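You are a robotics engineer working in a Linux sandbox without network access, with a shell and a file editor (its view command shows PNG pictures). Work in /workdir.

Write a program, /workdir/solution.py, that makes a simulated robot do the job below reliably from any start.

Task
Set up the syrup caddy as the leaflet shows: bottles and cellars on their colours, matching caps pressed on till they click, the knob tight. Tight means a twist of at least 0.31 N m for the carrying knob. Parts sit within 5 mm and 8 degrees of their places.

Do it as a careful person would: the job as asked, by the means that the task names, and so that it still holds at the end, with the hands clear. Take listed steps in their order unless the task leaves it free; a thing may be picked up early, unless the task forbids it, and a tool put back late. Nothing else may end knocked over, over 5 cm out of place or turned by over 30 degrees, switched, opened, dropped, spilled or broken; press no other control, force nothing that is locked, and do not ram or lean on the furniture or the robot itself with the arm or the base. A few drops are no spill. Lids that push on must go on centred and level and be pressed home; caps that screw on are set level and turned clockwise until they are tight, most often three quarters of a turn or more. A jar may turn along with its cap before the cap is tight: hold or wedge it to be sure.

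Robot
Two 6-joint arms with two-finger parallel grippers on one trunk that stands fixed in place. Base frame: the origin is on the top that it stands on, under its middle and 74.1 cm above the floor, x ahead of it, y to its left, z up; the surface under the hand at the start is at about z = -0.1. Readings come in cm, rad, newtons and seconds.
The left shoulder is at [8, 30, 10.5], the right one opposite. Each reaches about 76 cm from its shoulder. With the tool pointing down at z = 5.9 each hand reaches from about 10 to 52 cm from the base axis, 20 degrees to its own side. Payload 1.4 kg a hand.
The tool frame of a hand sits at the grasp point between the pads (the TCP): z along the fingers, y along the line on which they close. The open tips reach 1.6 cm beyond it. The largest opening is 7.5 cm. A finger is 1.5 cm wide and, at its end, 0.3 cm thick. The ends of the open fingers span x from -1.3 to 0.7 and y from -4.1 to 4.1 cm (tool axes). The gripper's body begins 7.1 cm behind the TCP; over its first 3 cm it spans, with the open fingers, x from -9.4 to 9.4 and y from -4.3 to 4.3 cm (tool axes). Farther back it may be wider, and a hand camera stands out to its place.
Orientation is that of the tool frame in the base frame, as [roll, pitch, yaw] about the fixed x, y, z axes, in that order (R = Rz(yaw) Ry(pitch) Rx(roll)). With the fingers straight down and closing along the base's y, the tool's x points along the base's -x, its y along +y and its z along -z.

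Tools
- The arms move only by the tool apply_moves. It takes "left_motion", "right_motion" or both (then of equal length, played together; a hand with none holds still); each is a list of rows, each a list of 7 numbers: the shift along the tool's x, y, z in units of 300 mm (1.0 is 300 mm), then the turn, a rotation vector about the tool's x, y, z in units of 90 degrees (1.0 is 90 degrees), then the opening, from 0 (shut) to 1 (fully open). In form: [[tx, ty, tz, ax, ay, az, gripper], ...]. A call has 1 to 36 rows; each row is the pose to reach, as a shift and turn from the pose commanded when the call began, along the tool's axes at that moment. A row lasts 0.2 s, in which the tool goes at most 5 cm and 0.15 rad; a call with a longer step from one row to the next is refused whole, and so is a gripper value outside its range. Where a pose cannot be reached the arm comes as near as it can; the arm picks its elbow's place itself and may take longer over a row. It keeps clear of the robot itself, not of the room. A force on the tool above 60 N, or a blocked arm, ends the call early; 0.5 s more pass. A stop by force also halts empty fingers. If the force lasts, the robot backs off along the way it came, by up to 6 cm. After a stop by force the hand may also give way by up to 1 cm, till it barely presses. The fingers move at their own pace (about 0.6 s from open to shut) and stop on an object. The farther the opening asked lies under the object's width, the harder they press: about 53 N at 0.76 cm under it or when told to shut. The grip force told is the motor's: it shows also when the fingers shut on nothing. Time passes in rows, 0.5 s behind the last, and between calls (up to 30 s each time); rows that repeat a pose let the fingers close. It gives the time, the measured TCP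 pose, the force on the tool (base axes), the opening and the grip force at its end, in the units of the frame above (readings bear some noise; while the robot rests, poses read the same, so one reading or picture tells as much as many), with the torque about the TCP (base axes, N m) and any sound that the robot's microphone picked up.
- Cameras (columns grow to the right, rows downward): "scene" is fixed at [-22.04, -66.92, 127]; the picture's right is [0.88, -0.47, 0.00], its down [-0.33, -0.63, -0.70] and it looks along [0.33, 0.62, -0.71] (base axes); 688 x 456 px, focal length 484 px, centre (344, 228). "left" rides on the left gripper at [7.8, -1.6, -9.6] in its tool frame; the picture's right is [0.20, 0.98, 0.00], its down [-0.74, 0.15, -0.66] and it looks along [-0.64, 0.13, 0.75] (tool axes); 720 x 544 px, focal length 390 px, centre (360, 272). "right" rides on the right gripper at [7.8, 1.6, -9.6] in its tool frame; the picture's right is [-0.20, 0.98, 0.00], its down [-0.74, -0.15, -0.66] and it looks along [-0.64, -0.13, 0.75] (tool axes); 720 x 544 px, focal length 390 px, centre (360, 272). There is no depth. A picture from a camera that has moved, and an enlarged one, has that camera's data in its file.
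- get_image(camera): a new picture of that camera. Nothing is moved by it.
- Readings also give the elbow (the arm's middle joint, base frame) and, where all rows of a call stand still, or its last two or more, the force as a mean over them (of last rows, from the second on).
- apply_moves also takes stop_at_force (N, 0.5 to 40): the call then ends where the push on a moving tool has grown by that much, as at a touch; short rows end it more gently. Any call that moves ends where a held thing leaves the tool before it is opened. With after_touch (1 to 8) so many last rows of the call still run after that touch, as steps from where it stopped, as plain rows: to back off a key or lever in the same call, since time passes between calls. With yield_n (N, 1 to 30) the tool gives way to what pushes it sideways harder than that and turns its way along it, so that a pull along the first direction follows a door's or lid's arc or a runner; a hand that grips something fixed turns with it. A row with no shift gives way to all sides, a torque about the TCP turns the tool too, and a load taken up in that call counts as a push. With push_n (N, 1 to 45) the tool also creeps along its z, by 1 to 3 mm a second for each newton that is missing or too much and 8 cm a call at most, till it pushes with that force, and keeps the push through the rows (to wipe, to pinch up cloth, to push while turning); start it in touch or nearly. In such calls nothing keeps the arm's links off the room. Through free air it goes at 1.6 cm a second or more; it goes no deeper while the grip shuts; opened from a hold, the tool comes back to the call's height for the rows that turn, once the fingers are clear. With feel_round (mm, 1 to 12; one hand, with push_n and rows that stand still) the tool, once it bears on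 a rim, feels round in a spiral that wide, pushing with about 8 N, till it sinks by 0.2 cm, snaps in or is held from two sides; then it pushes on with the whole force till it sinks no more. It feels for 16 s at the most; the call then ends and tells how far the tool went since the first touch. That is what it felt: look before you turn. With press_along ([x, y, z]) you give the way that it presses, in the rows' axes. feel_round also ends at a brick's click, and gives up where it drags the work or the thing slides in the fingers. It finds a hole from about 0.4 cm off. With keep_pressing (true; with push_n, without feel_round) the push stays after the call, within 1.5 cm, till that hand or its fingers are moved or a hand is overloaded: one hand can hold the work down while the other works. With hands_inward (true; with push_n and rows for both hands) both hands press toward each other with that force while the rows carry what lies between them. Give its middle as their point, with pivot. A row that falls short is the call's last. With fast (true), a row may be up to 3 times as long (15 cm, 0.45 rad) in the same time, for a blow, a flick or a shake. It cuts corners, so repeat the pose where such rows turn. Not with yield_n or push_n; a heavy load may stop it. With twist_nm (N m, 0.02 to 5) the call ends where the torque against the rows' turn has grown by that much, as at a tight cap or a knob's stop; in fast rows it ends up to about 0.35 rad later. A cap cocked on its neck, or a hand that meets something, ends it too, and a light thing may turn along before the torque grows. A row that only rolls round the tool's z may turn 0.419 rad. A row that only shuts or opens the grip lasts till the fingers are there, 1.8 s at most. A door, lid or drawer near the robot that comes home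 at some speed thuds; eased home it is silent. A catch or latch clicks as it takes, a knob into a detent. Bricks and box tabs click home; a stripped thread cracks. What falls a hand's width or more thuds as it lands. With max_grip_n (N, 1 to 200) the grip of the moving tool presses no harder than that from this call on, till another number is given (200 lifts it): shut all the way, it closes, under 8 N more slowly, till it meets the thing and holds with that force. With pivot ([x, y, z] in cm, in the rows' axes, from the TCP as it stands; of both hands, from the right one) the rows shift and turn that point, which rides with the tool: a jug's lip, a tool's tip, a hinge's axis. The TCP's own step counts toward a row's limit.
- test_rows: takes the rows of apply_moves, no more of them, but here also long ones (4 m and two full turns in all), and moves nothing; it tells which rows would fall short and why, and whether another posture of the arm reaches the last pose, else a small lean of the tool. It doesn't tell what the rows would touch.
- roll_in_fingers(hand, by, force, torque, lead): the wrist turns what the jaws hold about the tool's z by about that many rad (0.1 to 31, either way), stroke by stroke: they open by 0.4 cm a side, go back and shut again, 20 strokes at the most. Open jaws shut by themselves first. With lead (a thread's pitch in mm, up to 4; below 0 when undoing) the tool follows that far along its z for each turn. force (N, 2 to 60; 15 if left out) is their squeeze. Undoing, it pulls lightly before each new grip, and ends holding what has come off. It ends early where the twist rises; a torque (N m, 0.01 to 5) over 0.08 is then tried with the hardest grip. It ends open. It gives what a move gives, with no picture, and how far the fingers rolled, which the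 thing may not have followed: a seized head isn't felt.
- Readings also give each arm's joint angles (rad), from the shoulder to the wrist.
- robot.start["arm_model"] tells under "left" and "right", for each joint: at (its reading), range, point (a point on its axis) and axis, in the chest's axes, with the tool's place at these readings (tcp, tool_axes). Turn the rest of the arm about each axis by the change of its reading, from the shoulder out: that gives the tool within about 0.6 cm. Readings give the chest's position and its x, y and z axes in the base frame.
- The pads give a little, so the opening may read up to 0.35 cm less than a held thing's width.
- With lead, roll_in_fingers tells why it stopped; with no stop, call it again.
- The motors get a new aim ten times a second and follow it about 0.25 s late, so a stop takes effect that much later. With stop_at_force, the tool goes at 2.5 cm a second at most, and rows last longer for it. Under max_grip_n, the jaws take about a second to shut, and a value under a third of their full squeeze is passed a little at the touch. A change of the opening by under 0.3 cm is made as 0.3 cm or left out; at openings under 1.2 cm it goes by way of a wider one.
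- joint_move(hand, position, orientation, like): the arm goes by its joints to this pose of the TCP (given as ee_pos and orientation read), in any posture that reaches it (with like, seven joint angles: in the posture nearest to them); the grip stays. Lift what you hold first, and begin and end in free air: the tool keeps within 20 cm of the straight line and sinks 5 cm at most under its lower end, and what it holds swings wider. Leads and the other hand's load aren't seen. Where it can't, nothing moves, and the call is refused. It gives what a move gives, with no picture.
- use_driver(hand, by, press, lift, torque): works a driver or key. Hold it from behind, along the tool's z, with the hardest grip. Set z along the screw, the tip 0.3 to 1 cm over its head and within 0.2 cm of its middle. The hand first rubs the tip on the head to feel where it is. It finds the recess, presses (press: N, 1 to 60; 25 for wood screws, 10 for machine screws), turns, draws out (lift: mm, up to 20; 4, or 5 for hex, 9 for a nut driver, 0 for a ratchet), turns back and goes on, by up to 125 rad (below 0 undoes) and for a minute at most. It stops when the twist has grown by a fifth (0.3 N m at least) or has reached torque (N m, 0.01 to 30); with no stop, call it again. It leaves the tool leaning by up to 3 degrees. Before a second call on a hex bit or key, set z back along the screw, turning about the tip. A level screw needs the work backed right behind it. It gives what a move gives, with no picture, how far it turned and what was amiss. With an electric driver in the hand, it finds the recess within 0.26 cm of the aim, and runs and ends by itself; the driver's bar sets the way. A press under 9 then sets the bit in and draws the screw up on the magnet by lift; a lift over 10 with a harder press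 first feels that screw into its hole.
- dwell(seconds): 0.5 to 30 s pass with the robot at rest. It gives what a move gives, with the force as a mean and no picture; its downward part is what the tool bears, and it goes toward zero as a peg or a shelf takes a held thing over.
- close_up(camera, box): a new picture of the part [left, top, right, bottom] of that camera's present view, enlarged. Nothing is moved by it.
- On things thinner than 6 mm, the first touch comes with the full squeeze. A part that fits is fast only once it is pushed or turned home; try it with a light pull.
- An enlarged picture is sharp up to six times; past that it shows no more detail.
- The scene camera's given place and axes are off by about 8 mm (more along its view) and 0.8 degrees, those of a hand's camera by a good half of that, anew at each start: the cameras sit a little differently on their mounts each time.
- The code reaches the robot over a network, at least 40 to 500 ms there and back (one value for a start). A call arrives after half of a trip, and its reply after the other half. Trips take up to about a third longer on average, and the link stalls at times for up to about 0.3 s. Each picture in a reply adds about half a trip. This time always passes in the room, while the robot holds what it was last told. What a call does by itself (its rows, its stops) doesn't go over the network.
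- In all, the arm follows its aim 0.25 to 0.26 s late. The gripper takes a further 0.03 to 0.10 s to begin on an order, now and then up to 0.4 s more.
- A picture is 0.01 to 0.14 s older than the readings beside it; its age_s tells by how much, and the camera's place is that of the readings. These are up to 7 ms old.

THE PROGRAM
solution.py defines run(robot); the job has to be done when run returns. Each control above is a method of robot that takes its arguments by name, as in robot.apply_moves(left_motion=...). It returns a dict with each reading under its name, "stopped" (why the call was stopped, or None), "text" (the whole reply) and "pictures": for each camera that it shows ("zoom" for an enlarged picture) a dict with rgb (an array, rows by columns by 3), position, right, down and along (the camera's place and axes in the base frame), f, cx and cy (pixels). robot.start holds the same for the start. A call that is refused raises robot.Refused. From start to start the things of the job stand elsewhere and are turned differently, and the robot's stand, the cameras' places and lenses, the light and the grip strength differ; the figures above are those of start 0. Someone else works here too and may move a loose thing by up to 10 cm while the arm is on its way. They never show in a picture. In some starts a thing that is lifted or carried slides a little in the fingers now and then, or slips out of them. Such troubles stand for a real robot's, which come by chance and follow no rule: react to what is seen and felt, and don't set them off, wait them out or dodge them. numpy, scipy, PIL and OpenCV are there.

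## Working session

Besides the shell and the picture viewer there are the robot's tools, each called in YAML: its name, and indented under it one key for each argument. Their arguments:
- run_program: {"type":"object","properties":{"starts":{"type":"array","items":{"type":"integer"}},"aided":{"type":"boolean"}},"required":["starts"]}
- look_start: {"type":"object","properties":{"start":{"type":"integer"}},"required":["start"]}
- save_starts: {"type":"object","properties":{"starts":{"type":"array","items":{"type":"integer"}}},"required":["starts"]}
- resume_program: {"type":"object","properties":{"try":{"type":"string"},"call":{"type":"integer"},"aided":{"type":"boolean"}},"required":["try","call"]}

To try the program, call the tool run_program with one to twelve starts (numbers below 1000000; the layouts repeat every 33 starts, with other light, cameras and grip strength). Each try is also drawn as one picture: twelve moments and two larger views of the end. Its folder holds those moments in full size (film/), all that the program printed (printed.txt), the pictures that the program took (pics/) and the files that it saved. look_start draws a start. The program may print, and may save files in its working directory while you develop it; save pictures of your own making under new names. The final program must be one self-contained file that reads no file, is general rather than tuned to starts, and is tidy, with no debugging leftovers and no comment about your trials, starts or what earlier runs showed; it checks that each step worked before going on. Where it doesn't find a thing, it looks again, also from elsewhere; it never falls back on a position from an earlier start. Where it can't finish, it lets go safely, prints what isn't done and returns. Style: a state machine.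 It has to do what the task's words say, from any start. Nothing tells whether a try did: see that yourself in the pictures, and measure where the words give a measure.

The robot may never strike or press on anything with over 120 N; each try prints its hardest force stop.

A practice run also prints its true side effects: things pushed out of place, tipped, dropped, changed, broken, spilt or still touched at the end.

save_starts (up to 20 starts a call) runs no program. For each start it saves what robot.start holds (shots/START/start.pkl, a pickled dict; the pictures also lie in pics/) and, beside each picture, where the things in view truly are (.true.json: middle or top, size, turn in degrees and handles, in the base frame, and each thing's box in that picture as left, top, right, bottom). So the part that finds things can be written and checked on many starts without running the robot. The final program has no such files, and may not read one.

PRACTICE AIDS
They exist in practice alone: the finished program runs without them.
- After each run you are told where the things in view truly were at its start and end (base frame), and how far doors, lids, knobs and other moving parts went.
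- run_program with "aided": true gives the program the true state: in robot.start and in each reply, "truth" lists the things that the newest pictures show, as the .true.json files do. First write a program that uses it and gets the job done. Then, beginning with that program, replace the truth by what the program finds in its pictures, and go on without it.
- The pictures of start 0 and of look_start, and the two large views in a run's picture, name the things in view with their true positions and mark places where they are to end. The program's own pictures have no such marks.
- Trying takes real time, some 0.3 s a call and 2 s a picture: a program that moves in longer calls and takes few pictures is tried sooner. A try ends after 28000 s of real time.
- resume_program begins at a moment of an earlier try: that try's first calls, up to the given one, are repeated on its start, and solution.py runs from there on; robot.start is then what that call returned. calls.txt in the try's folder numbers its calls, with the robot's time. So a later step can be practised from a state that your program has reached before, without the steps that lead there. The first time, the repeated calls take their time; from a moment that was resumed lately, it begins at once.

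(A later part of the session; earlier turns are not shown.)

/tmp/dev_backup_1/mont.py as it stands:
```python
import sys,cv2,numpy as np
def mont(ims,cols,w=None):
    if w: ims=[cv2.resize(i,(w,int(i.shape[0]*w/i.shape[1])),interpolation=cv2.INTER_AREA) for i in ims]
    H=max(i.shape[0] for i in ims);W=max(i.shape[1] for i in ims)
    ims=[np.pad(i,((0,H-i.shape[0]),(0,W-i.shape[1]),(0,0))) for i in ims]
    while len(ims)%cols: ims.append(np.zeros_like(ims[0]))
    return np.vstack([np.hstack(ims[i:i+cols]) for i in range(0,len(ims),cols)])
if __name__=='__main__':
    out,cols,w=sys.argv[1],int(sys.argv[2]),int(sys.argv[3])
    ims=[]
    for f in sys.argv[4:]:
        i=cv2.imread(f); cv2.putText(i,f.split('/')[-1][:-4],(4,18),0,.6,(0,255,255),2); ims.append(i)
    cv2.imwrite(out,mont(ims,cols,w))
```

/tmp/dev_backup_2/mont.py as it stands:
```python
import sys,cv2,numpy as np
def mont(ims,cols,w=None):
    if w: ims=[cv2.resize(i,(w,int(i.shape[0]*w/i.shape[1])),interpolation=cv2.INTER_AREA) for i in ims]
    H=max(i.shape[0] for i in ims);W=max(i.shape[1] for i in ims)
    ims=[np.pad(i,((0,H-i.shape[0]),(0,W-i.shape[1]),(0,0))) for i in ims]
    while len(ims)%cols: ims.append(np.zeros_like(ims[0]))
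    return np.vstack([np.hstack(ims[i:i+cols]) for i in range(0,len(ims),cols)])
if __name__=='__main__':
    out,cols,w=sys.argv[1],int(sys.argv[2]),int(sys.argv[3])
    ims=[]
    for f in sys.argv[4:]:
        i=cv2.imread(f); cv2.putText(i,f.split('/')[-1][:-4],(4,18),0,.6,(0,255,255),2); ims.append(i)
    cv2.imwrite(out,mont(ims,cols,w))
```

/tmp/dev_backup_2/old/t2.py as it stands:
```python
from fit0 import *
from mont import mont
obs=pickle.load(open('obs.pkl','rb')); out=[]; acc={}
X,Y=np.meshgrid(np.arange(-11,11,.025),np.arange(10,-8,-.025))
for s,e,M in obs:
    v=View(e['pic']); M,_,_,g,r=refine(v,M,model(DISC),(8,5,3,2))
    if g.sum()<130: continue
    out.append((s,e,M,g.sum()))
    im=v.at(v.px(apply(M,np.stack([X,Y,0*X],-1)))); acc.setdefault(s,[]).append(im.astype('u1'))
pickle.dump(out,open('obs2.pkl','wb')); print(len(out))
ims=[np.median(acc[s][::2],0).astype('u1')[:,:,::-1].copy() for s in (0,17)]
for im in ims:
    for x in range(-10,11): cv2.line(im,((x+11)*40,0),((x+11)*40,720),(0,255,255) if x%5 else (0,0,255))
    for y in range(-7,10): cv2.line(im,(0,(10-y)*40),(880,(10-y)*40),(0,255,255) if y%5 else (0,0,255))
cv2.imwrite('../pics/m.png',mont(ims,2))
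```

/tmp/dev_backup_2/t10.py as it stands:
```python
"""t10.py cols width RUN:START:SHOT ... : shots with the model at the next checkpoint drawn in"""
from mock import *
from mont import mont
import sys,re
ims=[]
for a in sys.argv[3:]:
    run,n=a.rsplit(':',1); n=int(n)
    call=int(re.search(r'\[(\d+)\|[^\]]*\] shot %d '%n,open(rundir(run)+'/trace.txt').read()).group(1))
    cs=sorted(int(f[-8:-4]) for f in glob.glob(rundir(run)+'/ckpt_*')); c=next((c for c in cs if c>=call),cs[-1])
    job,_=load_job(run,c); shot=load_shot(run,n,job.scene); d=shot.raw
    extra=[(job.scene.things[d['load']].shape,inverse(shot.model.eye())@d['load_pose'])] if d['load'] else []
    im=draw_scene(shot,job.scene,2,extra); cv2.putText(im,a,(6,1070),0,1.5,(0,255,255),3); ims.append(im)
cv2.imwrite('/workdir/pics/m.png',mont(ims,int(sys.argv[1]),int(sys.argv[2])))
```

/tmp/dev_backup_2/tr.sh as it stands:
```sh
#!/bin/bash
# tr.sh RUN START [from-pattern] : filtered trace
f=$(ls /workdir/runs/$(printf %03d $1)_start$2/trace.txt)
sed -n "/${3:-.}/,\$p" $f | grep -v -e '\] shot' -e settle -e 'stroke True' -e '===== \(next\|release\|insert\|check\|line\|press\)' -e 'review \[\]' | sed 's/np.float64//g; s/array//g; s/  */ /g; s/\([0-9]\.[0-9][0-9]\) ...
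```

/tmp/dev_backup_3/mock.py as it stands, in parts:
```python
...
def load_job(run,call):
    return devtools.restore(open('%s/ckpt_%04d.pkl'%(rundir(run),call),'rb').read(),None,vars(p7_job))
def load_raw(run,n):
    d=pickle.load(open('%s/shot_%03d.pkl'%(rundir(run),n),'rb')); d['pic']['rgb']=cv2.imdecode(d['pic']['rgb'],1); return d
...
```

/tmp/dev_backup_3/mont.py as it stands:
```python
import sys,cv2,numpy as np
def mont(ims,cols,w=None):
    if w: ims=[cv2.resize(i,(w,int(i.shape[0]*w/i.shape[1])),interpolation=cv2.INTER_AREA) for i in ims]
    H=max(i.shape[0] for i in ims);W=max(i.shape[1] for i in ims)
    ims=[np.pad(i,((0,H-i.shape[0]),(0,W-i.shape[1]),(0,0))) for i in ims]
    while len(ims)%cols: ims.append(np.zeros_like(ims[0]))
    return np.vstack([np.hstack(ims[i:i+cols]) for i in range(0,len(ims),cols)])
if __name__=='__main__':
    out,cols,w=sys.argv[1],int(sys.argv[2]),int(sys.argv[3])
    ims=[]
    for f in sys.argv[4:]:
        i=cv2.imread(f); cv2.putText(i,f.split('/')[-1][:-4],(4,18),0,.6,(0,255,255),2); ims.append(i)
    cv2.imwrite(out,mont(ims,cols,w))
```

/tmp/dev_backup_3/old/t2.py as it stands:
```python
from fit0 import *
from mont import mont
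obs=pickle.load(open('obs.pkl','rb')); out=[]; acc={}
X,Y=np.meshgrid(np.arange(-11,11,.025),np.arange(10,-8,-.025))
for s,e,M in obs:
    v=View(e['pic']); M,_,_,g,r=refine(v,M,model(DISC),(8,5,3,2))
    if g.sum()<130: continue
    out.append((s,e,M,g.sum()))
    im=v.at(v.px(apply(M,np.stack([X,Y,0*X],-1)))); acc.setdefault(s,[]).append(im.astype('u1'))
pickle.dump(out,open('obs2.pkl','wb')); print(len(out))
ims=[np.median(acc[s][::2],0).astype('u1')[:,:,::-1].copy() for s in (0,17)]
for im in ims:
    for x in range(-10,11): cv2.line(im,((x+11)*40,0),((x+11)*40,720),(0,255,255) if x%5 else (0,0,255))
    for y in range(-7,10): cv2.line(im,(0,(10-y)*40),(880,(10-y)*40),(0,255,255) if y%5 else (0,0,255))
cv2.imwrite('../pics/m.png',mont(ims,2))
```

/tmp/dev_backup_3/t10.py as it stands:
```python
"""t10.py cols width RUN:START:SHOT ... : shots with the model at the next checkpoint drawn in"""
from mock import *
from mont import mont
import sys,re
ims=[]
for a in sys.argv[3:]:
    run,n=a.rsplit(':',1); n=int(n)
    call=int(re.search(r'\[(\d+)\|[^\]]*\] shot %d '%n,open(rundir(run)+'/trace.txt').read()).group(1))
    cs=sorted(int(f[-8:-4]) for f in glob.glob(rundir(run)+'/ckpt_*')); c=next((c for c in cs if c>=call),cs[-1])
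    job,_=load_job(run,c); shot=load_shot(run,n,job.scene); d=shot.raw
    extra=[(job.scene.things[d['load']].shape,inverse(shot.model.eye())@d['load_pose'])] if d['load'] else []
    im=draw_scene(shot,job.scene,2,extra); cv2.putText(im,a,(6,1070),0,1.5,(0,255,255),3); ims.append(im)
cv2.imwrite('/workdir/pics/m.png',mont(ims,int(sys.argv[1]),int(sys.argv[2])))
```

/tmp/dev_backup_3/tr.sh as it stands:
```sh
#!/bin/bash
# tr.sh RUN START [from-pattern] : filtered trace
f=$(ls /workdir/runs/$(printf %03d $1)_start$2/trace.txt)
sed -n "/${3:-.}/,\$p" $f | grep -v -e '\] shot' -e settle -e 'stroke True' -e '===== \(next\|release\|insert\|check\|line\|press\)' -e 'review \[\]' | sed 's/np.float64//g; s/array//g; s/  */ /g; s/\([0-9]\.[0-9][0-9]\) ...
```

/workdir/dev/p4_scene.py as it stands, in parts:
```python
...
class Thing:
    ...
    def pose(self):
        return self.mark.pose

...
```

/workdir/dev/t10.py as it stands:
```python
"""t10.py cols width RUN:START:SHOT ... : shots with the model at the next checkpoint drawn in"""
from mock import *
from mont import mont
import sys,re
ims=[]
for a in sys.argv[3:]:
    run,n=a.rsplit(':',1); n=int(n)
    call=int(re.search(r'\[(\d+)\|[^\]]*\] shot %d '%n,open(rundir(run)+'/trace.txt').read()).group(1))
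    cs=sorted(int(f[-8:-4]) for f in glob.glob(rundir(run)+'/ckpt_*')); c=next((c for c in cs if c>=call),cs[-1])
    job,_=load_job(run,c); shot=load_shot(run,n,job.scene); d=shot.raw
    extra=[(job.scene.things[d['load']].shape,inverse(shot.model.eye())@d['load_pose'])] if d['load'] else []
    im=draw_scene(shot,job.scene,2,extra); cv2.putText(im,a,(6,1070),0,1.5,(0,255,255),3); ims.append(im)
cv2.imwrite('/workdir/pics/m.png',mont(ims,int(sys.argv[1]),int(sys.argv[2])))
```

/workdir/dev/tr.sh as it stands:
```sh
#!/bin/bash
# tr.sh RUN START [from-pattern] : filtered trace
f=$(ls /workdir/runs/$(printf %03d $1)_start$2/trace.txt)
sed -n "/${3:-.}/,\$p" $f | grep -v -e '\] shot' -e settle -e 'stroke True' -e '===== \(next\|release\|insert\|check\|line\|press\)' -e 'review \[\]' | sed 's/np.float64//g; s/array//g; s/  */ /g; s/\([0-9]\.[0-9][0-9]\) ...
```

```bash
mkdir -p /tmp/o; cd /tmp/o; export OMP_NUM_THREADS=1 OPENBLAS_NUM_THREADS=1; python /workdir/dev/t10.py 3 520 25:16:140 25:16:141 25:16:142 25:16:145 25:16:146 25:16:148; grep -n -e '^64[3-9]' -e '^ *64[3-9]' /workdir/runs/025_start16/calls.txt | cut -c1-250; grep -n TROUBLE /workdir/runs/025_start16/trace.txt | head -3
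```

```text
643:643 1321.5 s apply_moves
644:644 1321.6 s get_image
645:645 1323.3 s apply_moves
646:646 1324.7 s apply_moves
647:647 1330.7 s apply_moves
648:648 1332.8 s apply_moves
649:649 1336.9 s apply_moves
227:[164|382|81] TROUBLE pick things are not where they were [ 37.4 -18.    0.4 -78.    0. ]
296:[230|540|103] TROUBLE pick things are not where they were [  39.5  -16.8    0.4 -130.     0. ]
731:[684|1390|161] TROUBLE pick things are not where they were [  24.2   30.2   -0.3 -154.   127. ]Traceback (most recent call last):
  File "/workdir/dev/t10.py", line 12, in <module>
    im=draw_scene(shot,job.scene,2,extra); cv2.putText(im,a,(6,1070),0,1.5,(0,255,255),3); ims.append(im)
  File "/workdir/dev/mock.py", line 51, in draw_scene
    return draw(shot,[(t.shape,U@t.pose,(255,0,255),scene.blockers(shot,t,[(e[0],e[1],0) for e in extra])) for t in scene.resting()]+[(e[0],e[1],(0,255,255),[shot.own_hand()]) for e in extra],scale)
                                                    ~~~~~~~~~~~~~~^^^^^^^^^^^^^^^^^^^^^^^^^^^^^^^^^^^^^^^
  File "/workdir/dev/p4_scene.py", line 150, in blockers
    for thing in self.resting() if thing not in skip]
                                   ^^^^^^^^^^^^^^^^^
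TypeError: argument of type 'Thing' is not iterable
```

View /workdir/pics/m.png

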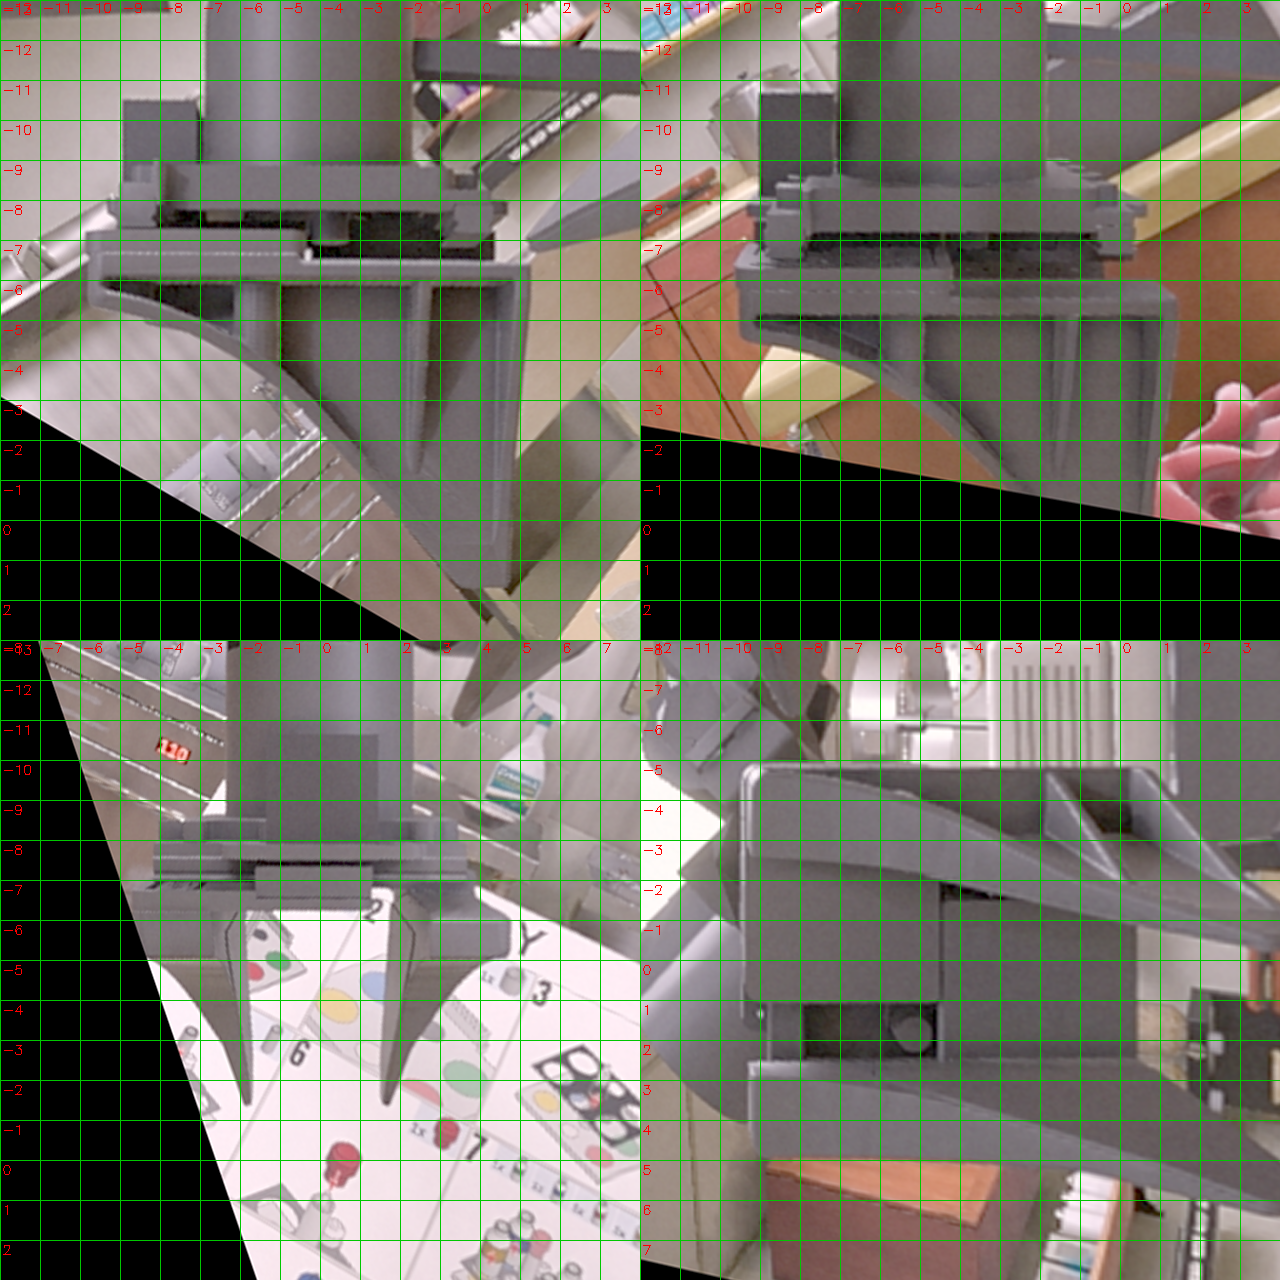

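```bash
cd /tmp/o; sed -i 's/scene.blockers(shot,t,\[/scene.blockers(shot,[t],[/' /workdir/dev/mock.py; export OMP_NUM_THREADS=1 OPENBLAS_NUM_THREADS=1; python /workdir/dev/t10.py 3 520 25:16:140 25:16:141 25:16:142 25:16:145 25:16:146 25:16:148; cat /workdir/dev/t10.py
```

```text
"""t10.py cols width RUN:START:SHOT ... : shots with the model at the next checkpoint drawn in"""
from mock import *
from mont import mont
import sys,re
ims=[]
for a in sys.argv[3:]:
    run,n=a.rsplit(':',1); n=int(n)
    call=int(re.search(r'\[(\d+)\|[^\]]*\] shot %d '%n,open(rundir(run)+'/trace.txt').read()).group(1))
    cs=sorted(int(f[-8:-4]) for f in glob.glob(rundir(run)+'/ckpt_*')); c=next((c for c in cs if c>=call),cs[-1])
    job,_=load_job(run,c); shot=load_shot(run,n,job.scene); d=shot.raw
    extra=[(job.scene.things[d['load']].shape,inverse(shot.model.eye())@d['load_pose'])] if d['load'] else []
    im=draw_scene(shot,job.scene,2,extra); cv2.putText(im,a,(6,1070),0,1.5,(0,255,255),3); ims.append(im)
cv2.imwrite('/workdir/pics/m.png',mont(ims,int(sys.argv[1]),int(sys.argv[2])))
```

View /workdir/pics/m.png

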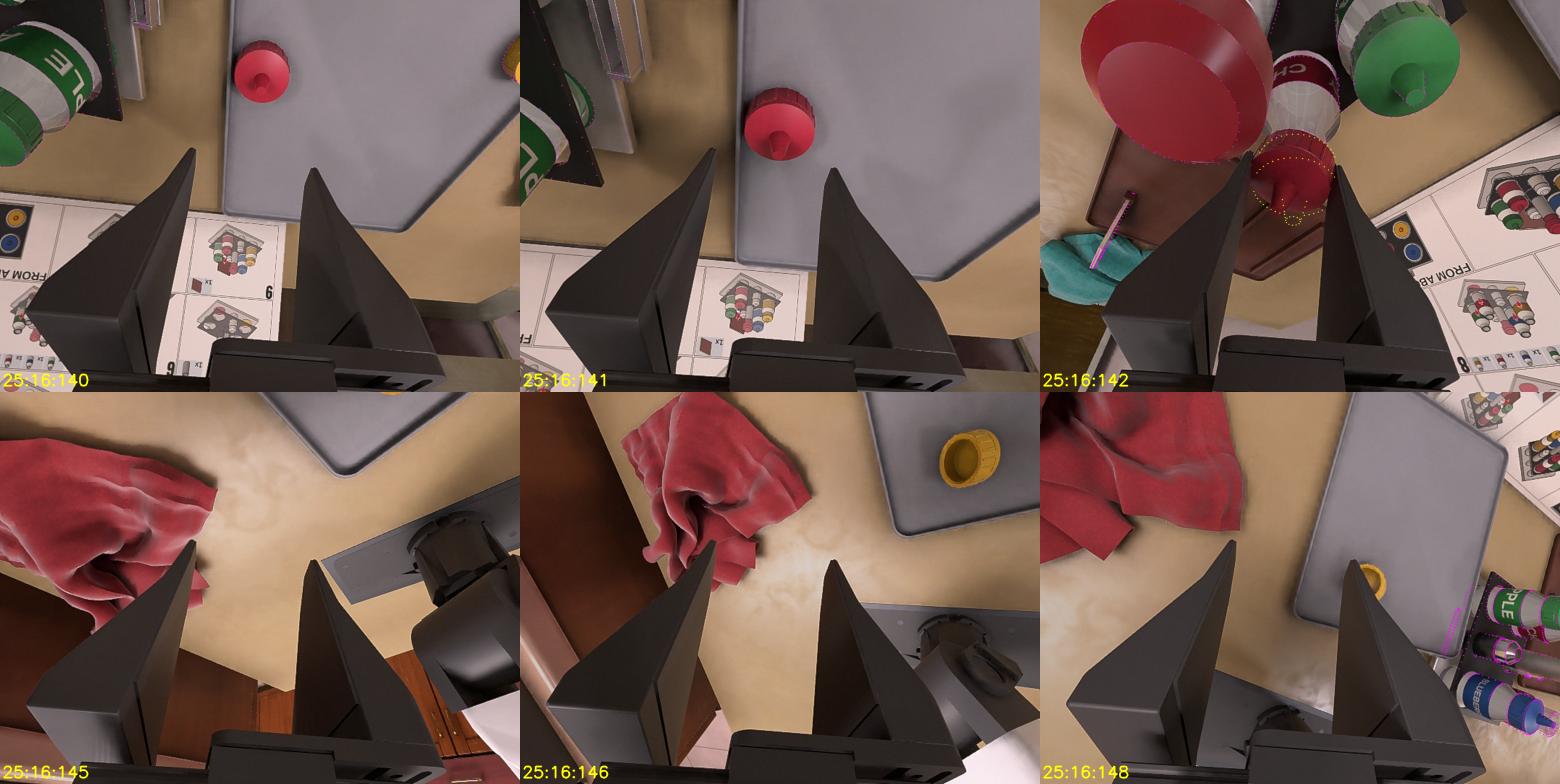

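```bash
cd /tmp/o; export OMP_NUM_THREADS=1 OPENBLAS_NUM_THREADS=1 PYTHONPATH=/workdir/dev; python - <<'E'
from mock import *
job,_=load_job('25:16',640)
P=job.planner
for rim,pts in P.footprints.items():
    pts=np.array(pts); h=ConvexHull(pts); print(rim,len(pts),pts[h.vertices].round(1).tolist())
d=load_raw('25:16',1)
for k,t in d['truth'].items(): print(k,t['centre'],t['size'],t['yaw'])
print(job.scene.things['red cap'].pose[:3,3])
d=load_raw('25:16',141)
print(d['truth']['red pour cap'])
job,_=load_job('25:16',648)
g=job.grasp; print(g.taking, g.note)
E
```

```text
Traceback (most recent call last):
  File "<stdin>", line 1, in <module>
  File "/workdir/dev/mock.py", line 2, in <module>
    import devtools,builtins,pickle,glob,time
  File "/workdir/dev/devtools.py", line 3, in <module>
    import numpy as np, cv2
ModuleNotFoundError: No module named 'cv2'
```

```bash
cd /tmp/o; echo $PYTHONPATH; cat > /workdir/dev/env.sh <<'E'
cd /tmp/o; export OMP_NUM_THREADS=1 OPENBLAS_NUM_THREADS=1 PYTHONPATH=/workdir/dev:$PYTHONPATH
E
. /workdir/dev/env.sh; python - <<'E'
from mock import *
job,_=load_job('25:16',640)
P=job.planner
for rim,pts in P.footprints.items():
    pts=np.array(pts); h=ConvexHull(pts); print(rim,len(pts),pts[h.vertices].round(1).tolist())
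d=load_raw('25:16',1)
for k,t in d['truth'].items(): print(k,t['centre'],t['size'],t['yaw'])
print(job.scene.things['red cap'].pose[:3,3])
d=load_raw('25:16',141)
print(d['truth']['red pour cap'])
job,_=load_job('25:16',648)
g=job.grasp; print(g.taking, g.note)
E
```

```text
None 828 [[16.4, 12.8], [18.1, -0.5], [18.2, -0.5], [18.2, -0.5], [37.0, 1.8], [37.0, 1.8], [37.0, 1.9], [37.0, 2.0], [35.3, 15.1], [35.3, 15.2], [35.3, 15.2], [35.3, 15.2], [29.1, 16.0], [22.3, 15.1], [16.5, 12.8], [16.5, 12.8], [16.5, 12.8]]
1.6 256 [[53.6, -17.9], [50.7, 0.3], [50.7, 0.3], [38.2, -1.7], [31.6, -11.9], [31.3, -12.5], [31.3, -13.1], [31.8, -20.8], [33.0, -26.7], [41.6, -26.9], [42.5, -26.9], [43.4, -26.4]]
1.1 1920 [[44.5, -25.5], [44.7, 28.4], [43.3, 35.3], [41.9, 42.2], [41.9, 42.2], [41.3, 43.3], [40.3, 43.9], [39.0, 43.9], [22.1, 42.4], [21.2, 41.9], [20.7, 41.0], [20.0, 35.3], [20.0, 34.5], [40.8, -25.5], [41.3, -26.4], [42.2, -26.9], [43.2, -26.9], [44.0, -26.4]]
syrup caddy base [26.4, 8.1, 7.2] [19.0, 15.2, 14.5] 8.0
maple syrup bottle [42.0, 27.7, 5.2] [4.6, 4.6, 9.6] -79.0
cherry syrup bottle [39.3, 41.5, 5.2] [4.6, 4.6, 9.6] -79.0
blueberry syrup bottle [40.6, 34.6, 5.2] [4.6, 4.6, 9.6] -79.0
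apple syrup bottle [29.3, 40.5, 5.2] [4.6, 4.6, 9.6] -152.0
small salt cellar [21.2, 34.8, 4.1] [3.0, 3.0, 7.4] -79.0
small pepper cellar [24.1, 28.4, 4.1] [3.0, 3.0, 7.4] -165.0
guide plate [45.8, -9.8, 2.9] [18.4, 12.6, 3.2] -81.0
long spacer [37.4, -18.0, 3.4] [2.6, 2.6, 6.1] -78.0
hotcake sign [32.5, -23.7, 4.1] [6.0, 0.4, 7.5] -78.0
yellow pour cap [22.2, 40.2, 2.0] [3.8, 3.8, 3.3] 122.0
red pour cap [29.7, 23.2, 2.0] [3.8, 3.8, 3.3] 170.0
blue pour cap [28.9, 32.2, 2.0] [3.8, 3.8, 3.3] -79.0
green pour cap [34.5, 33.7, 2.0] [3.8, 3.8, 3.3] 107.0
carrying knob [42.0, -25.1, 2.3] [3.6, 3.6, 3.9] -132.0
grey drying tray [31.8, 32.8, 0.5] [23.0, 28.0, 1.1] -79.0
short spacer [32.4, -12.9, 1.7] [2.6, 2.6, 2.6] -135.0
[29.95 23.26  0.39]
{'name': 'red pour cap', 'centre': [29.7, 23.2, 2.0], 'size': [3.8, 3.8, 3.3], 'yaw': 170.0, 'tilt': 0, 'foot_top_z': [0.4, 3.7]}
[[-0.98 -0.13  0.14 -0.36]
 [-0.13  0.99  0.02 -0.05]
 [-0.14  0.   -0.99  1.96]
 [ 0.    0.    0.    1.  ]] left rank 0 score -0.54 tilt 8 take -0.32 set -0.18 slide 0.0
```

```bash
cd /workdir; W=200 dev/tr.sh 25 16 | grep -v -e follow -e 'in hand' -e peck -e 'down' -e '\] check' -e '\] press' -e tighten -e centre -e stroke | sed -n 1,110p
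```

```text
[0|0|0] ===== begin None
[6|11|1] ===== calibrate None
[8|14|2] sight caddy 0.97 212
[8|14|2] new caddy mark [25.48 6.05 2.69]
[11|23|2] sight caddy 0.92 291
[13|29|3] sight caddy 0.93 301
[15|34|4] sight caddy 0.95 300
[17|39|5] sight caddy 0.88 281
[28|62|6] ===== calibrate None
[31|71|7] sight caddy 0.95 292
[33|75|8] sight caddy 0.91 301
[36|84|9] sight caddy 0.97 285
[38|89|10] sight caddy 0.93 301
[40|92|11] sight caddy 0.87 283
[52|121|12] ===== survey None
[52|121|12] memory 257.13
[52|121|15] find guide plate [(0.88, [45.9, -9.8])]
[52|121|16] find red cap [(0.84, [30.0, 23.3])]
[52|121|18] find yellow cap [(0.0, [34.7, 34.0]), (0.72, [22.5, 40.4]), (0.0, [29.2, 32.4]), (0.42, [22.5, 40.2]), (0.72, [42.7, -25.0]), (0.0, [49.8, -16.0]), (0.09, [44.0, 29.2]), (0.0, [22.6, 48.1]
[52|121|19] find green cap [(0.79, [34.8, 33.8])]
[52|121|19] find blue cap [(0.77, [29.2, 32.4])]
[52|121|21] find red bottle [(0.86, [39.8, 41.8])]
[52|121|22] find yellow bottle [(0.88, [42.5, 27.9])]
[52|121|23] find green bottle [(0.82, [29.6, 40.8])]
[52|121|25] find blue bottle [(0.87, [41.1, 34.8])]
[52|121|28] find knob [(0.1, [24.1, 49.7]), (0.0, [24.8, 51.6]), (0.09, [22.3, 46.0]), (0.0, [23.3, 55.7]), (0.11, [25.1, 49.5]), (0.0, [31.6, 53.2]), (0.0, [16.8, 51.5]), (0.0, [29.8, 52.7])]
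[52|121|29] find sign [(0.86, [32.6, -23.7])]
[52|121|31] find short spacer [(0.86, [32.6, -12.8])]
[52|121|32] find long spacer [(0.82, [37.6, -18.0])]
[52|121|35] find black cellar [(0.86, [24.4, 28.5])]
[52|121|35] find white cellar [(0.82, [21.5, 34.9])]
[52|121|35] cellars [np.float32(62.40), np.float32(102.87)]
[58|163|45] find knob [(0.1, [23.7, 49.7]), (0.08, [24.8, 51.8]), (0.07, [22.4, 46.0]), (0.12, [25.1, 49.5]), (0.0, [31.6, 53.2]), (0.0, [16.8, 51.5]), (0.0, [29.8, 52.7]), (0.0, [30.8, 54.7])]
[65|186|52] find knob [(0.12, [24.0, 49.7]), (0.07, [24.8, 51.8]), (0.09, [22.4, 46.0]), (0.11, [25.1, 49.6]), (0.0, [31.6, 53.2]), (0.0, [54.4, -3.3]), (0.0, [16.8, 51.5]), (0.0, [29.8, 52.7])]
[72|208|58] find knob [(0.09, [23.9, 49.7]), (0.08, [25.0, 51.8]), (0.09, [22.4, 46.0]), (0.1, [25.1, 49.6]), (0.0, [31.6, 53.2]), (0.0, [54.2, -3.3]), (0.0, [16.8, 51.5]), (0.0, [29.8, 52.7])]
[79|232|64] find knob [(0.11, [24.1, 49.7]), (0.07, [25.0, 51.8]), (0.09, [22.4, 46.1]), (0.1, [25.0, 49.6]), (0.0, [31.6, 53.2]), (0.0, [54.2, -3.3]), (0.0, [16.8, 51.5]), (0.0, [29.8, 52.7])]
[79|232|64] at caddy [26.74 7.37 1.23 7.46] [26.51 7.31 0. 8. 0. ]
[79|232|64] at guide plate [45.91 -9.82 1.27 99.09] [ 45.8 -9.8 1.3 -81. 0. ]
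[79|232|64] at red cap [29.95 23.27 0.4 -0.09] [ 29.7 23.2 0.4 170. 0. ]
[79|232|64] at yellow cap [ 42.66 -25.03 0.4 0.01] [ 22.2 40.2 0.4 122. 0. ]
[79|232|64] at green cap [34.82 33.76 0.36 0.12] [ 34.5 33.7 0.4 107. 0. ]
[79|232|64] at blue cap [29.17 32.33 0.38 0.17] [ 28.9 32.2 0.4 -79. 0. ]
[79|232|64] at red bottle [39.65 41.62 0.4 -0.19] [ 39.3 41.5 0.4 -79. 0. ]
[79|232|64] at yellow bottle [42.39 27.8 0.42 -0.46] [ 42. 27.7 0.4 -79. 0. ]
[79|232|64] at green bottle [29.59 40.67 0.4 -0.04] [ 29.3 40.5 0.4 -152. 0. ]
[79|232|64] at blue bottle [41.03 34.72 0.4 -0.45] [ 40.6 34.6 0.4 -79. 0. ]
[79|232|64] at knob None [ 42. -25.1 0.4 -132. 0. ]
[79|232|64] at sign [ 32.57 -23.67 0.41 101.62] [ 32.5 -23.7 0.4 -78. 0. ]
[79|232|64] at short spacer [ 32.56 -12.81 0.4 0.09] [ 32.4 -12.9 0.4 -135. 0. ]
[79|232|64] at long spacer [ 37.53 -17.99 0.38 0.01] [ 37.4 -18. 0.4 -78. 0. ]
[79|232|64] at black cellar [24.41 28.52 0.42 -0.02] [ 24.1 28.4 0.4 -165. 0. ]
[79|232|64] at white cellar [21.49 34.91 0.39 0.01] [ 21.2 34.8 0.4 -79. 0. ]
[79|232|64] ===== pick short spacer
[79|232|67] grasp left rank 0 score -0.98 tilt 12 take -0.30 set -0.65 slide 5.7 False
[82|247|67] hover (101, 0.74) [ 0.01 0.01 -0.01 0. -0. -0. ]
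[86|254|67] gripped 2.50 2.60 27.40 [-0. 0.16 -0.25]
[100|273|69] review [('short spacer', 58, 0.55)] 280 0.88
[100|273|69] ===== pick guide plate
[100|273|70] grasp right rank 0 score -0.61 tilt 20 take -0.04 set -0.39 slide 2.6 False
[103|282|70] hover (167, 0.96) [-0.01 0.01 -0.01 -0. 0. -0. ]
[105|284|70] hover (199, 0.95) [-0.01 -0. -0.01 -0. -0. 0. ]
[108|288|70] gripped 2.44 2.60 28.60 [ 0.04 0.04 -0.06]
[122|311|72] SLID
[122|311|72] ===== pick black cellar
[122|311|74] grasp left rank 0 score -0.74 tilt 24 take -0.05 set -0.44 slide 0.0 False
[125|321|75] hover (129, 0.95) [-0.03 -0.01 0. 0. 0. -0. ]
[127|322|75] hover (132, 0.93) [ 0. -0. 0.01 0. 0. -0. ]
[129|326|75] gripped 2.92 3.00 27.60 [-0.08 0.04 0.04]
[143|346|77] ===== pick white cellar
[143|346|78] grasp left rank 0 score -0.50 tilt 0 take -0.03 set -0.29 slide 0.0 False
[145|352|78] hover (140, 0.98) [-0. 0. 0. 0. -0. -0.]
[147|353|79] hover (139, 1.00) [-0. -0.02 0.01 0. -0. 0. ]
[150|358|79] gripped 2.88 3.00 28.40 [-0.08 0.08 -0.09]
[161|374|81] ===== pick long spacer
[161|374|81] grasp right rank 0 score -0.44 tilt 20 take -0.00 set -0.26 slide 0.0 False
[164|382|81] hover (105, 0.87) [-0.03 0.01 0.01 -0. -0. -0. ]
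[164|382|81] review [('yellow cap', 96, 0.0)] 0 0
[164|382|81] TROUBLE pick things are not where they were [ 37.4 -18. 0.4 -78. 0. ]
[164|382|81] ===== recover long spacer
[166|385|81] ===== survey long spacer
[166|385|81] memory 419.94
[182|428|86] find yellow cap [(0.0, [55.1, 2.9]), (0.0, [42.5, -25.0]), (0.0, [20.4, 0.6]), (0.0, [59.8, -0.9]), (0.0, [55.4, -1.4]), (0.0, [41.8, -32.5]), (0.0, [11.1, -37.3]), (0.0, [56.4, 2.2]), (0
[182|428|86] find knob [(0.83, [42.1, -25.1])]
[190|448|90] find yellow cap [(0.0, [55.1, 2.9]), (0.0, [20.4, 0.6]), (0.0, [59.8, -0.5]), (0.0, [55.4, -1.4]), (0.0, [11.1, -37.3]), (0.0, [42.3, -32.2]), (0.0, [56.4, 2.2]), (0.0, [55.8, -2.9]), (0.
[197|468|94] find yellow cap [(0.0, [55.1, 2.9]), (0.0, [20.4, 0.6]), (0.0, [59.8, -0.5]), (0.0, [55.4, -1.4]), (0.0, [42.3, -32.3]), (0.0, [56.4, 2.2]), (0.0, [55.8, -2.9]), (0.0, [12.9, -24.2]), (0.
[204|491|99] find yellow cap [(0.0, [55.1, 2.5]), (0.0, [58.3, 24.1]), (0.0, [55.4, 21.0]), (0.0, [55.8, -2.9]), (0.0, [54.6, 14.6]), (0.0, [60.4, -1.6]), (0.0, [42.3, -32.3]), (0.0, [59.0, 4.2]), (0.
[204|491|99] at yellow cap None [ 22.2 40.2 0.4 122. 0. ]
[204|491|99] ===== pick long spacer
[204|491|100] grasp left rank 0 score -0.90 tilt 32 take -0.32 set -0.19 slide 0.0 False
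[207|504|100] hover (107, 0.57) [ 0. -0.02 0. 0. 0. 0. ]
[207|504|100] review [('long spacer', 107, 0.58)] 0 0
[209|506|100] hover (115, 0.72) [-0.06 -0.05 -0.01 0. -0. 0. ]
[212|511|100] gripped 2.52 2.60 27.10 [0.12 0.05 0.03]
[225|530|102] ===== pick knob
[225|530|102] grasp right rank 0 score -0.70 tilt 24 take -0.36 set -0.09 slide 0.0 False
[228|538|103] hover (90, 0.86) [-0.05 0.01 0.01 -0. -0. -0. ]
[230|540|103] hover (117, 0.0) [0. 0. 0. 0. 0. 0.]
[230|540|103] review [('knob', 117, 0.0)] 0 0
[230|540|103] TROUBLE pick things are not where they were [ 39.5 -16.8 0.4 -130. 0. ]
[230|540|103] ===== recover knob
[232|543|103] ===== survey knob
[232|543|103] memory 419.94
[245|573|107] find yellow cap [(0.0, [55.9, 3.5]), (0.0, [39.3, -16.9]), (0.0, [36.6, -33.9]), (0.0, [40.3, -15.7]), (0.0, [54.8, 2.5]), (0.0, [40.8, -19.1]), (0.0, [55.9, -6.8]), (0.0, [57.3, 4.2]), 
[245|573|108] find knob [(0.88, [39.7, -16.8])]
[252|594|111] find yellow cap [(0.0, [55.9, 3.5]), (0.0, [54.8, 2.5]), (0.0, [57.1, 4.6]), (0.0, [30.3, -39.1]), (0.0, [36.4, -34.0]), (0.0, [55.9, -2.4]), (0.0, [55.9, -6.8]), (0.0, [22.6, -42.4]), (
[259|614|115] find yellow cap [(0.0, [55.3, 2.2]), (0.0, [59.3, 1.7]), (0.0, [31.3, 15.4]), (0.0, [55.3, 0.6]), (0.0, [55.8, -2.9]), (0.0, [36.4, -34.0]), (0.0, [30.3, -39.1]), (0.0, [60.7, 2.3]), (0.
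[265|632|119] find yellow cap [(0.0, [55.3, 2.2]), (0.0, [44.4, 30.9]), (0.0, [59.3, 1.7]), (0.0, [46.2, 31.9]), (0.0, [55.8, -6.7]), (0.0, [55.3, 0.6]), (0.0, [53.7, 13.9]), (0.0, [44.6, 33.1]), (0.0
[265|632|119] at yellow cap None [ 22.2 40.2 0.4 122. 0. ]
[265|632|119] at knob [ 39.63 -16.8 0.45 0.14] [ 39.5 -16.8 0.4 -130. 0. ]
[265|632|119] ===== pick knob
```

```bash
cd /workdir; n=$(grep -n 'blocked' runs/025_start14/trace.txt | head -1 | cut -d: -f1); sed -n "$((n-22)),$((n+32))p" runs/025_start14/trace.txt | grep -v -e follow -e 'shot' -e review| sed 's/  */ /g' | cut -c1-330; echo; grep -n -m3 -A2 -B6 'TROUBLE' runs/025_start18/trace.txt | sed 's/  */ /g' | cut -c1-330 | head -24; cat dev/t2.py
```

```text
[537|1026|104] gripped 3.64 3.80 29.50 [-0.04 -0. -0.06]
[538|1027|104] ===== line_up blue cap
[540|1031|104] in hand (61, 0.2, array([-0.09, -0.05, -0.04, -0.28, 0.16, 0.23])) (67, 0.73, array([ 0.27, 0.05, 0.35, -0.04, 1.46, 0.14])) [ 39.5 -7.2 10.3 -128. 2. ]
[540|1031|105] settle [-0.2 0.22 -0.55] [-0.44 -0.54 0.66 -0.56 0.01 0.04]
[541|1034|105] settle [ 0.02 -0.11 0.07] [-0.25 -0.24 0.37 -0.33 -0.32 -0.57]
[543|1035|105] in hand (68, 0.66, array([ 0. , 0. , -0.03, 0.04, -0.5 , -0.03])) (68, 0.69, array([ 0.01, 0. , -0.05, 0.03, -0.9 , -0.11])) [ 39.7 -7.5 11.2 -128. 1. ]
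[543|1035|105] ===== insert blue cap
[543|1035|105] settle [ 0.04 -0.13 1.03] [-0.05 -0.05 0.87 -0.87 -0.44 -0.73]
[544|1037|105] settle [-0.18 0.24 0.03] [-0.3 -0.02 0.93 -0.96 -0.24 -0.47]
[545|1039|105] settle [-0.08 0.14 -0.12] [-0.4 -0.1 0.75 -0.71 -0.2 -0.4 ]
[547|1042|105] peck 0 [0. 0.] [-0.09 0.08 0.19] [ 0.02 -0.08 -0.41] [0.1 0.3 0.5]
[548|1043|105] down 0.00 [0.04 0.01 0.24] [ 0.7 -0.3 0.6]
[548|1043|105] ===== press blue cap
[550|1048|105] press 12 [-0.16 -0.01 -0.14] [-0.2 0.55 0.18] [ 0.1 -0.4 13. ] 3.59
[551|1051|105] press 20 [-0.42 -0.03 -0.54] [-0.72 1.17 0.2 ] [ 0.3 0.2 17.5] 3.59
[552|1053|105] press 27 [-0.62 -0.13 -1.05] [-1.24 2.05 0.38] [ 1.1 0.3 24.6] 3.59
[553|1056|105] heard ['stopped in row 10 (right hand): the arm was blocked; the commanded pose is now the measured one']
[553|1056|105] TROUBLE press stopped in row 10 (right hand): the arm was blocked; the commanded pose is now the measured one [ 40.3 -7.1 8.9 -128. 2. ]
[553|1056|106] ===== recover blue cap
[557|1063|106] ===== survey blue cap
[557|1063|106] memory 407.50
[557|1063|106] ===== next_step blue cap
[557|1063|106] ===== pick blue cap
[557|1063|106] grasp right rank 0 score -0.44 tilt 12 take -0.18 set -0.22 slide 0.0 False
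[559|1068|106] renewed blue bottle [ 0.32 -0.24 0.01] 0.85
[559|1068|107] hover (97, 0.711340206185567) [-0.04 -0. -0.03 0. -0. -0. ]
[560|1070|107] settle [ 0.1 -0.1 -0.15] [ 0.06 -0.45 0.35 -0.24 -0.15 -0.02]
[561|1072|107] gripped 3.64 3.80 28.80 [ 0.05 -0.11 -0.16]
[561|1072|107] ===== press blue cap
[563|1076|107] press 12 [ 0.01 -0.23 -0.09] [-0.24 0.19 -0.18] [-0.2 0.8 10.6] 3.59
[564|1077|107] press 20 [ 0. -0.18 -0.18] [-0.31 0.47 -0.14] [-1.5 -0.1 17.5] 3.59
[565|1078|107] press 27 [-0.14 -0.27 -0.42] [-0.5 0.87 -0.21] [-1.4 -0.8 24.7] 3.59
[566|1080|107] press 34 [-0.2 -0.23 -0.89] [-0.47 1.61 -0.12] [ 0.2 -2. 30.7] 3.59
[567|1082|107] heard ['heard: snap']
[567|1082|107] press 42 [-0.29 -0.2 -1.04] [-0.53 1.88 -0.07] [-1.4 -0.9 37.5] 3.59
[568|1084|107] ===== release blue cap
[570|1087|107] ===== check blue cap
[571|1087|108] check (97, 0.711340206185567) [0. 0.01 0.02] 0.23 [ 40. -7.2 8.7 -128. 0. ] [42.19 -1.1 -0.9 97. 0. ]
[571|1087|108] ===== next_step blue cap
[571|1087|108] ===== pick red cap
[571|1087|109] grasp left rank 1 score -1.46 tilt 20 take -0.47 set -0.31 slide 0.0 False
[574|1099|110] hover (97, 0.8041237113402062) [-0.02 -0.07 -0.1 0. 0. -0. ]

623-[538|978|101] settle [ 0.09 -0.02 -0.06] [-1.12 0.07 -0.08 -0.48 -0.64 -1.12]
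624-[539|979|101] settle [ 0.06 -0.07 0.06] [ 0.33 0.33 -0.01 -0.07 0.07 0.23]
625-[541|982|101] peck 0 [0. 0.] [-0.02 0.08 0.45] [-0.03 -0.06 -0.61] [ 0.7 -0.2 0.4]
626-[542|983|101] down 0.00 [ 0.02 -0.1 0.04] [-0.5 0.1 1.3]
627-[542|983|101] ===== press red cap
628-[544|986|101] heard ["right hand out of reach, approached as far as the arm can: row 7 (row 7: the arm would meet the robot's body; short by 0.5 cm and 0.017 rad)"]
629:[544|986|101] TROUBLE press the right arm fell short [ 16. -26.3 9.5 162. 1. ]
630-[544|986|101] ===== recover red cap
631-[548|992|101] ===== survey red cap
--
637-[550|997|102] hover (95, 0.8526315789473684) [ 0.04 0. 0.02 0. 0. -0. ]
638-[550|997|102] review [] 587 0.82
639-[551|999|102] settle [-0.06 -0.04 0.08] [-0.15 -0.28 0.31 -0.26 -0.24 -0.5 ]
640-[552|1001|102] gripped 3.63 3.80 30.80 [-0.01 -0.01 0. ]
641-[552|1001|102] ===== press red cap
642-[554|1004|102] heard ["right hand out of reach, approached as far as the arm can: row 6 (row 6: the arm would meet the robot's body; short by 0.5 cm and 0.017 rad)"]
643:[554|1004|102] TROUBLE press the right arm fell short [ 16. -26.4 9.5 166. 0. ]
644-[554|1004|102] ===== recover red cap
645-[558|1013|102] ===== survey red cap
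--
652-[560|1016|103] review [] 694 0.84
653-[561|1018|103] settle [-0.09 -0.07 0.12] [-0.15 0.05 0.3 -0.43 -0.2 -0.07]
654-[562|1020|103] gripped 3.66 3.80 30.20 [-0.13 0. 0.11]
655-[562|1020|103] ===== press red cap
from mock import *
import sys,os
def survey_state(run):
    d=rundir(run); call=[int(l[1:].split('|')[0]) for l in open(d+'/trace.txt') if '===== survey' in l][0]
    job,_=load_job(run,call)
    for k,s in enumerate(job.shots):
        raw=load_raw(run,k+1); s.view=View(raw['pic']); s.n=k+1
    return job
def compare(scene):
    P=[(t,true_of(t.name)) for t in scene.resting()]; P=[(t,p) for t,p in P if p is not None]
    A=np.array([t.pose[:2,3] for t,p in P])@[1,1j]; B=np.array([p[:2] for t,p in P])@[1,1j]; ok=abs(A-B)<2.5
    r=np.sum((B[ok]-B[ok].mean())*np.conj(A[ok]-A[ok].mean())); r/=abs(r); e=abs((A-A[ok].mean())*r+B[ok].mean()-B)
    print('   missing',[n for n,t in scene.things.items() if not t.mark],'wrong',[(t.name,round(x,2)) for (t,p),x in zip(P,e) if x>.3],'median err %.2f'%np.median(e))
    return lambda p: (lambda z:np.array([z.real,z.imag]))((p[0]+1j*p[1]-B[ok].mean())/r+A[ok].mean())
if __name__=='__main__':
  lines=[]; builtins.trace=lambda *a: lines.append(a)
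  for run in sys.argv[1:]:
    job=survey_state(run); lines.clear(); t=time.time(); job.scene.search_table([t for t in job.scene.things.values() if not t.mark],job.shots)
    print(run,'%.0fs'%(time.time()-t),' '.join('%s:%s'%(''.join(w[:3] for w in a[1].split()),'/'.join('%.2f'%x for x in sorted([r[0] for r in a[2]])[::-1][:2])) for a in lines if a[0]=='find'),[np.round(a[1]) for a in lines if a[0]=='cellars'])
    compare(job.scene)
```

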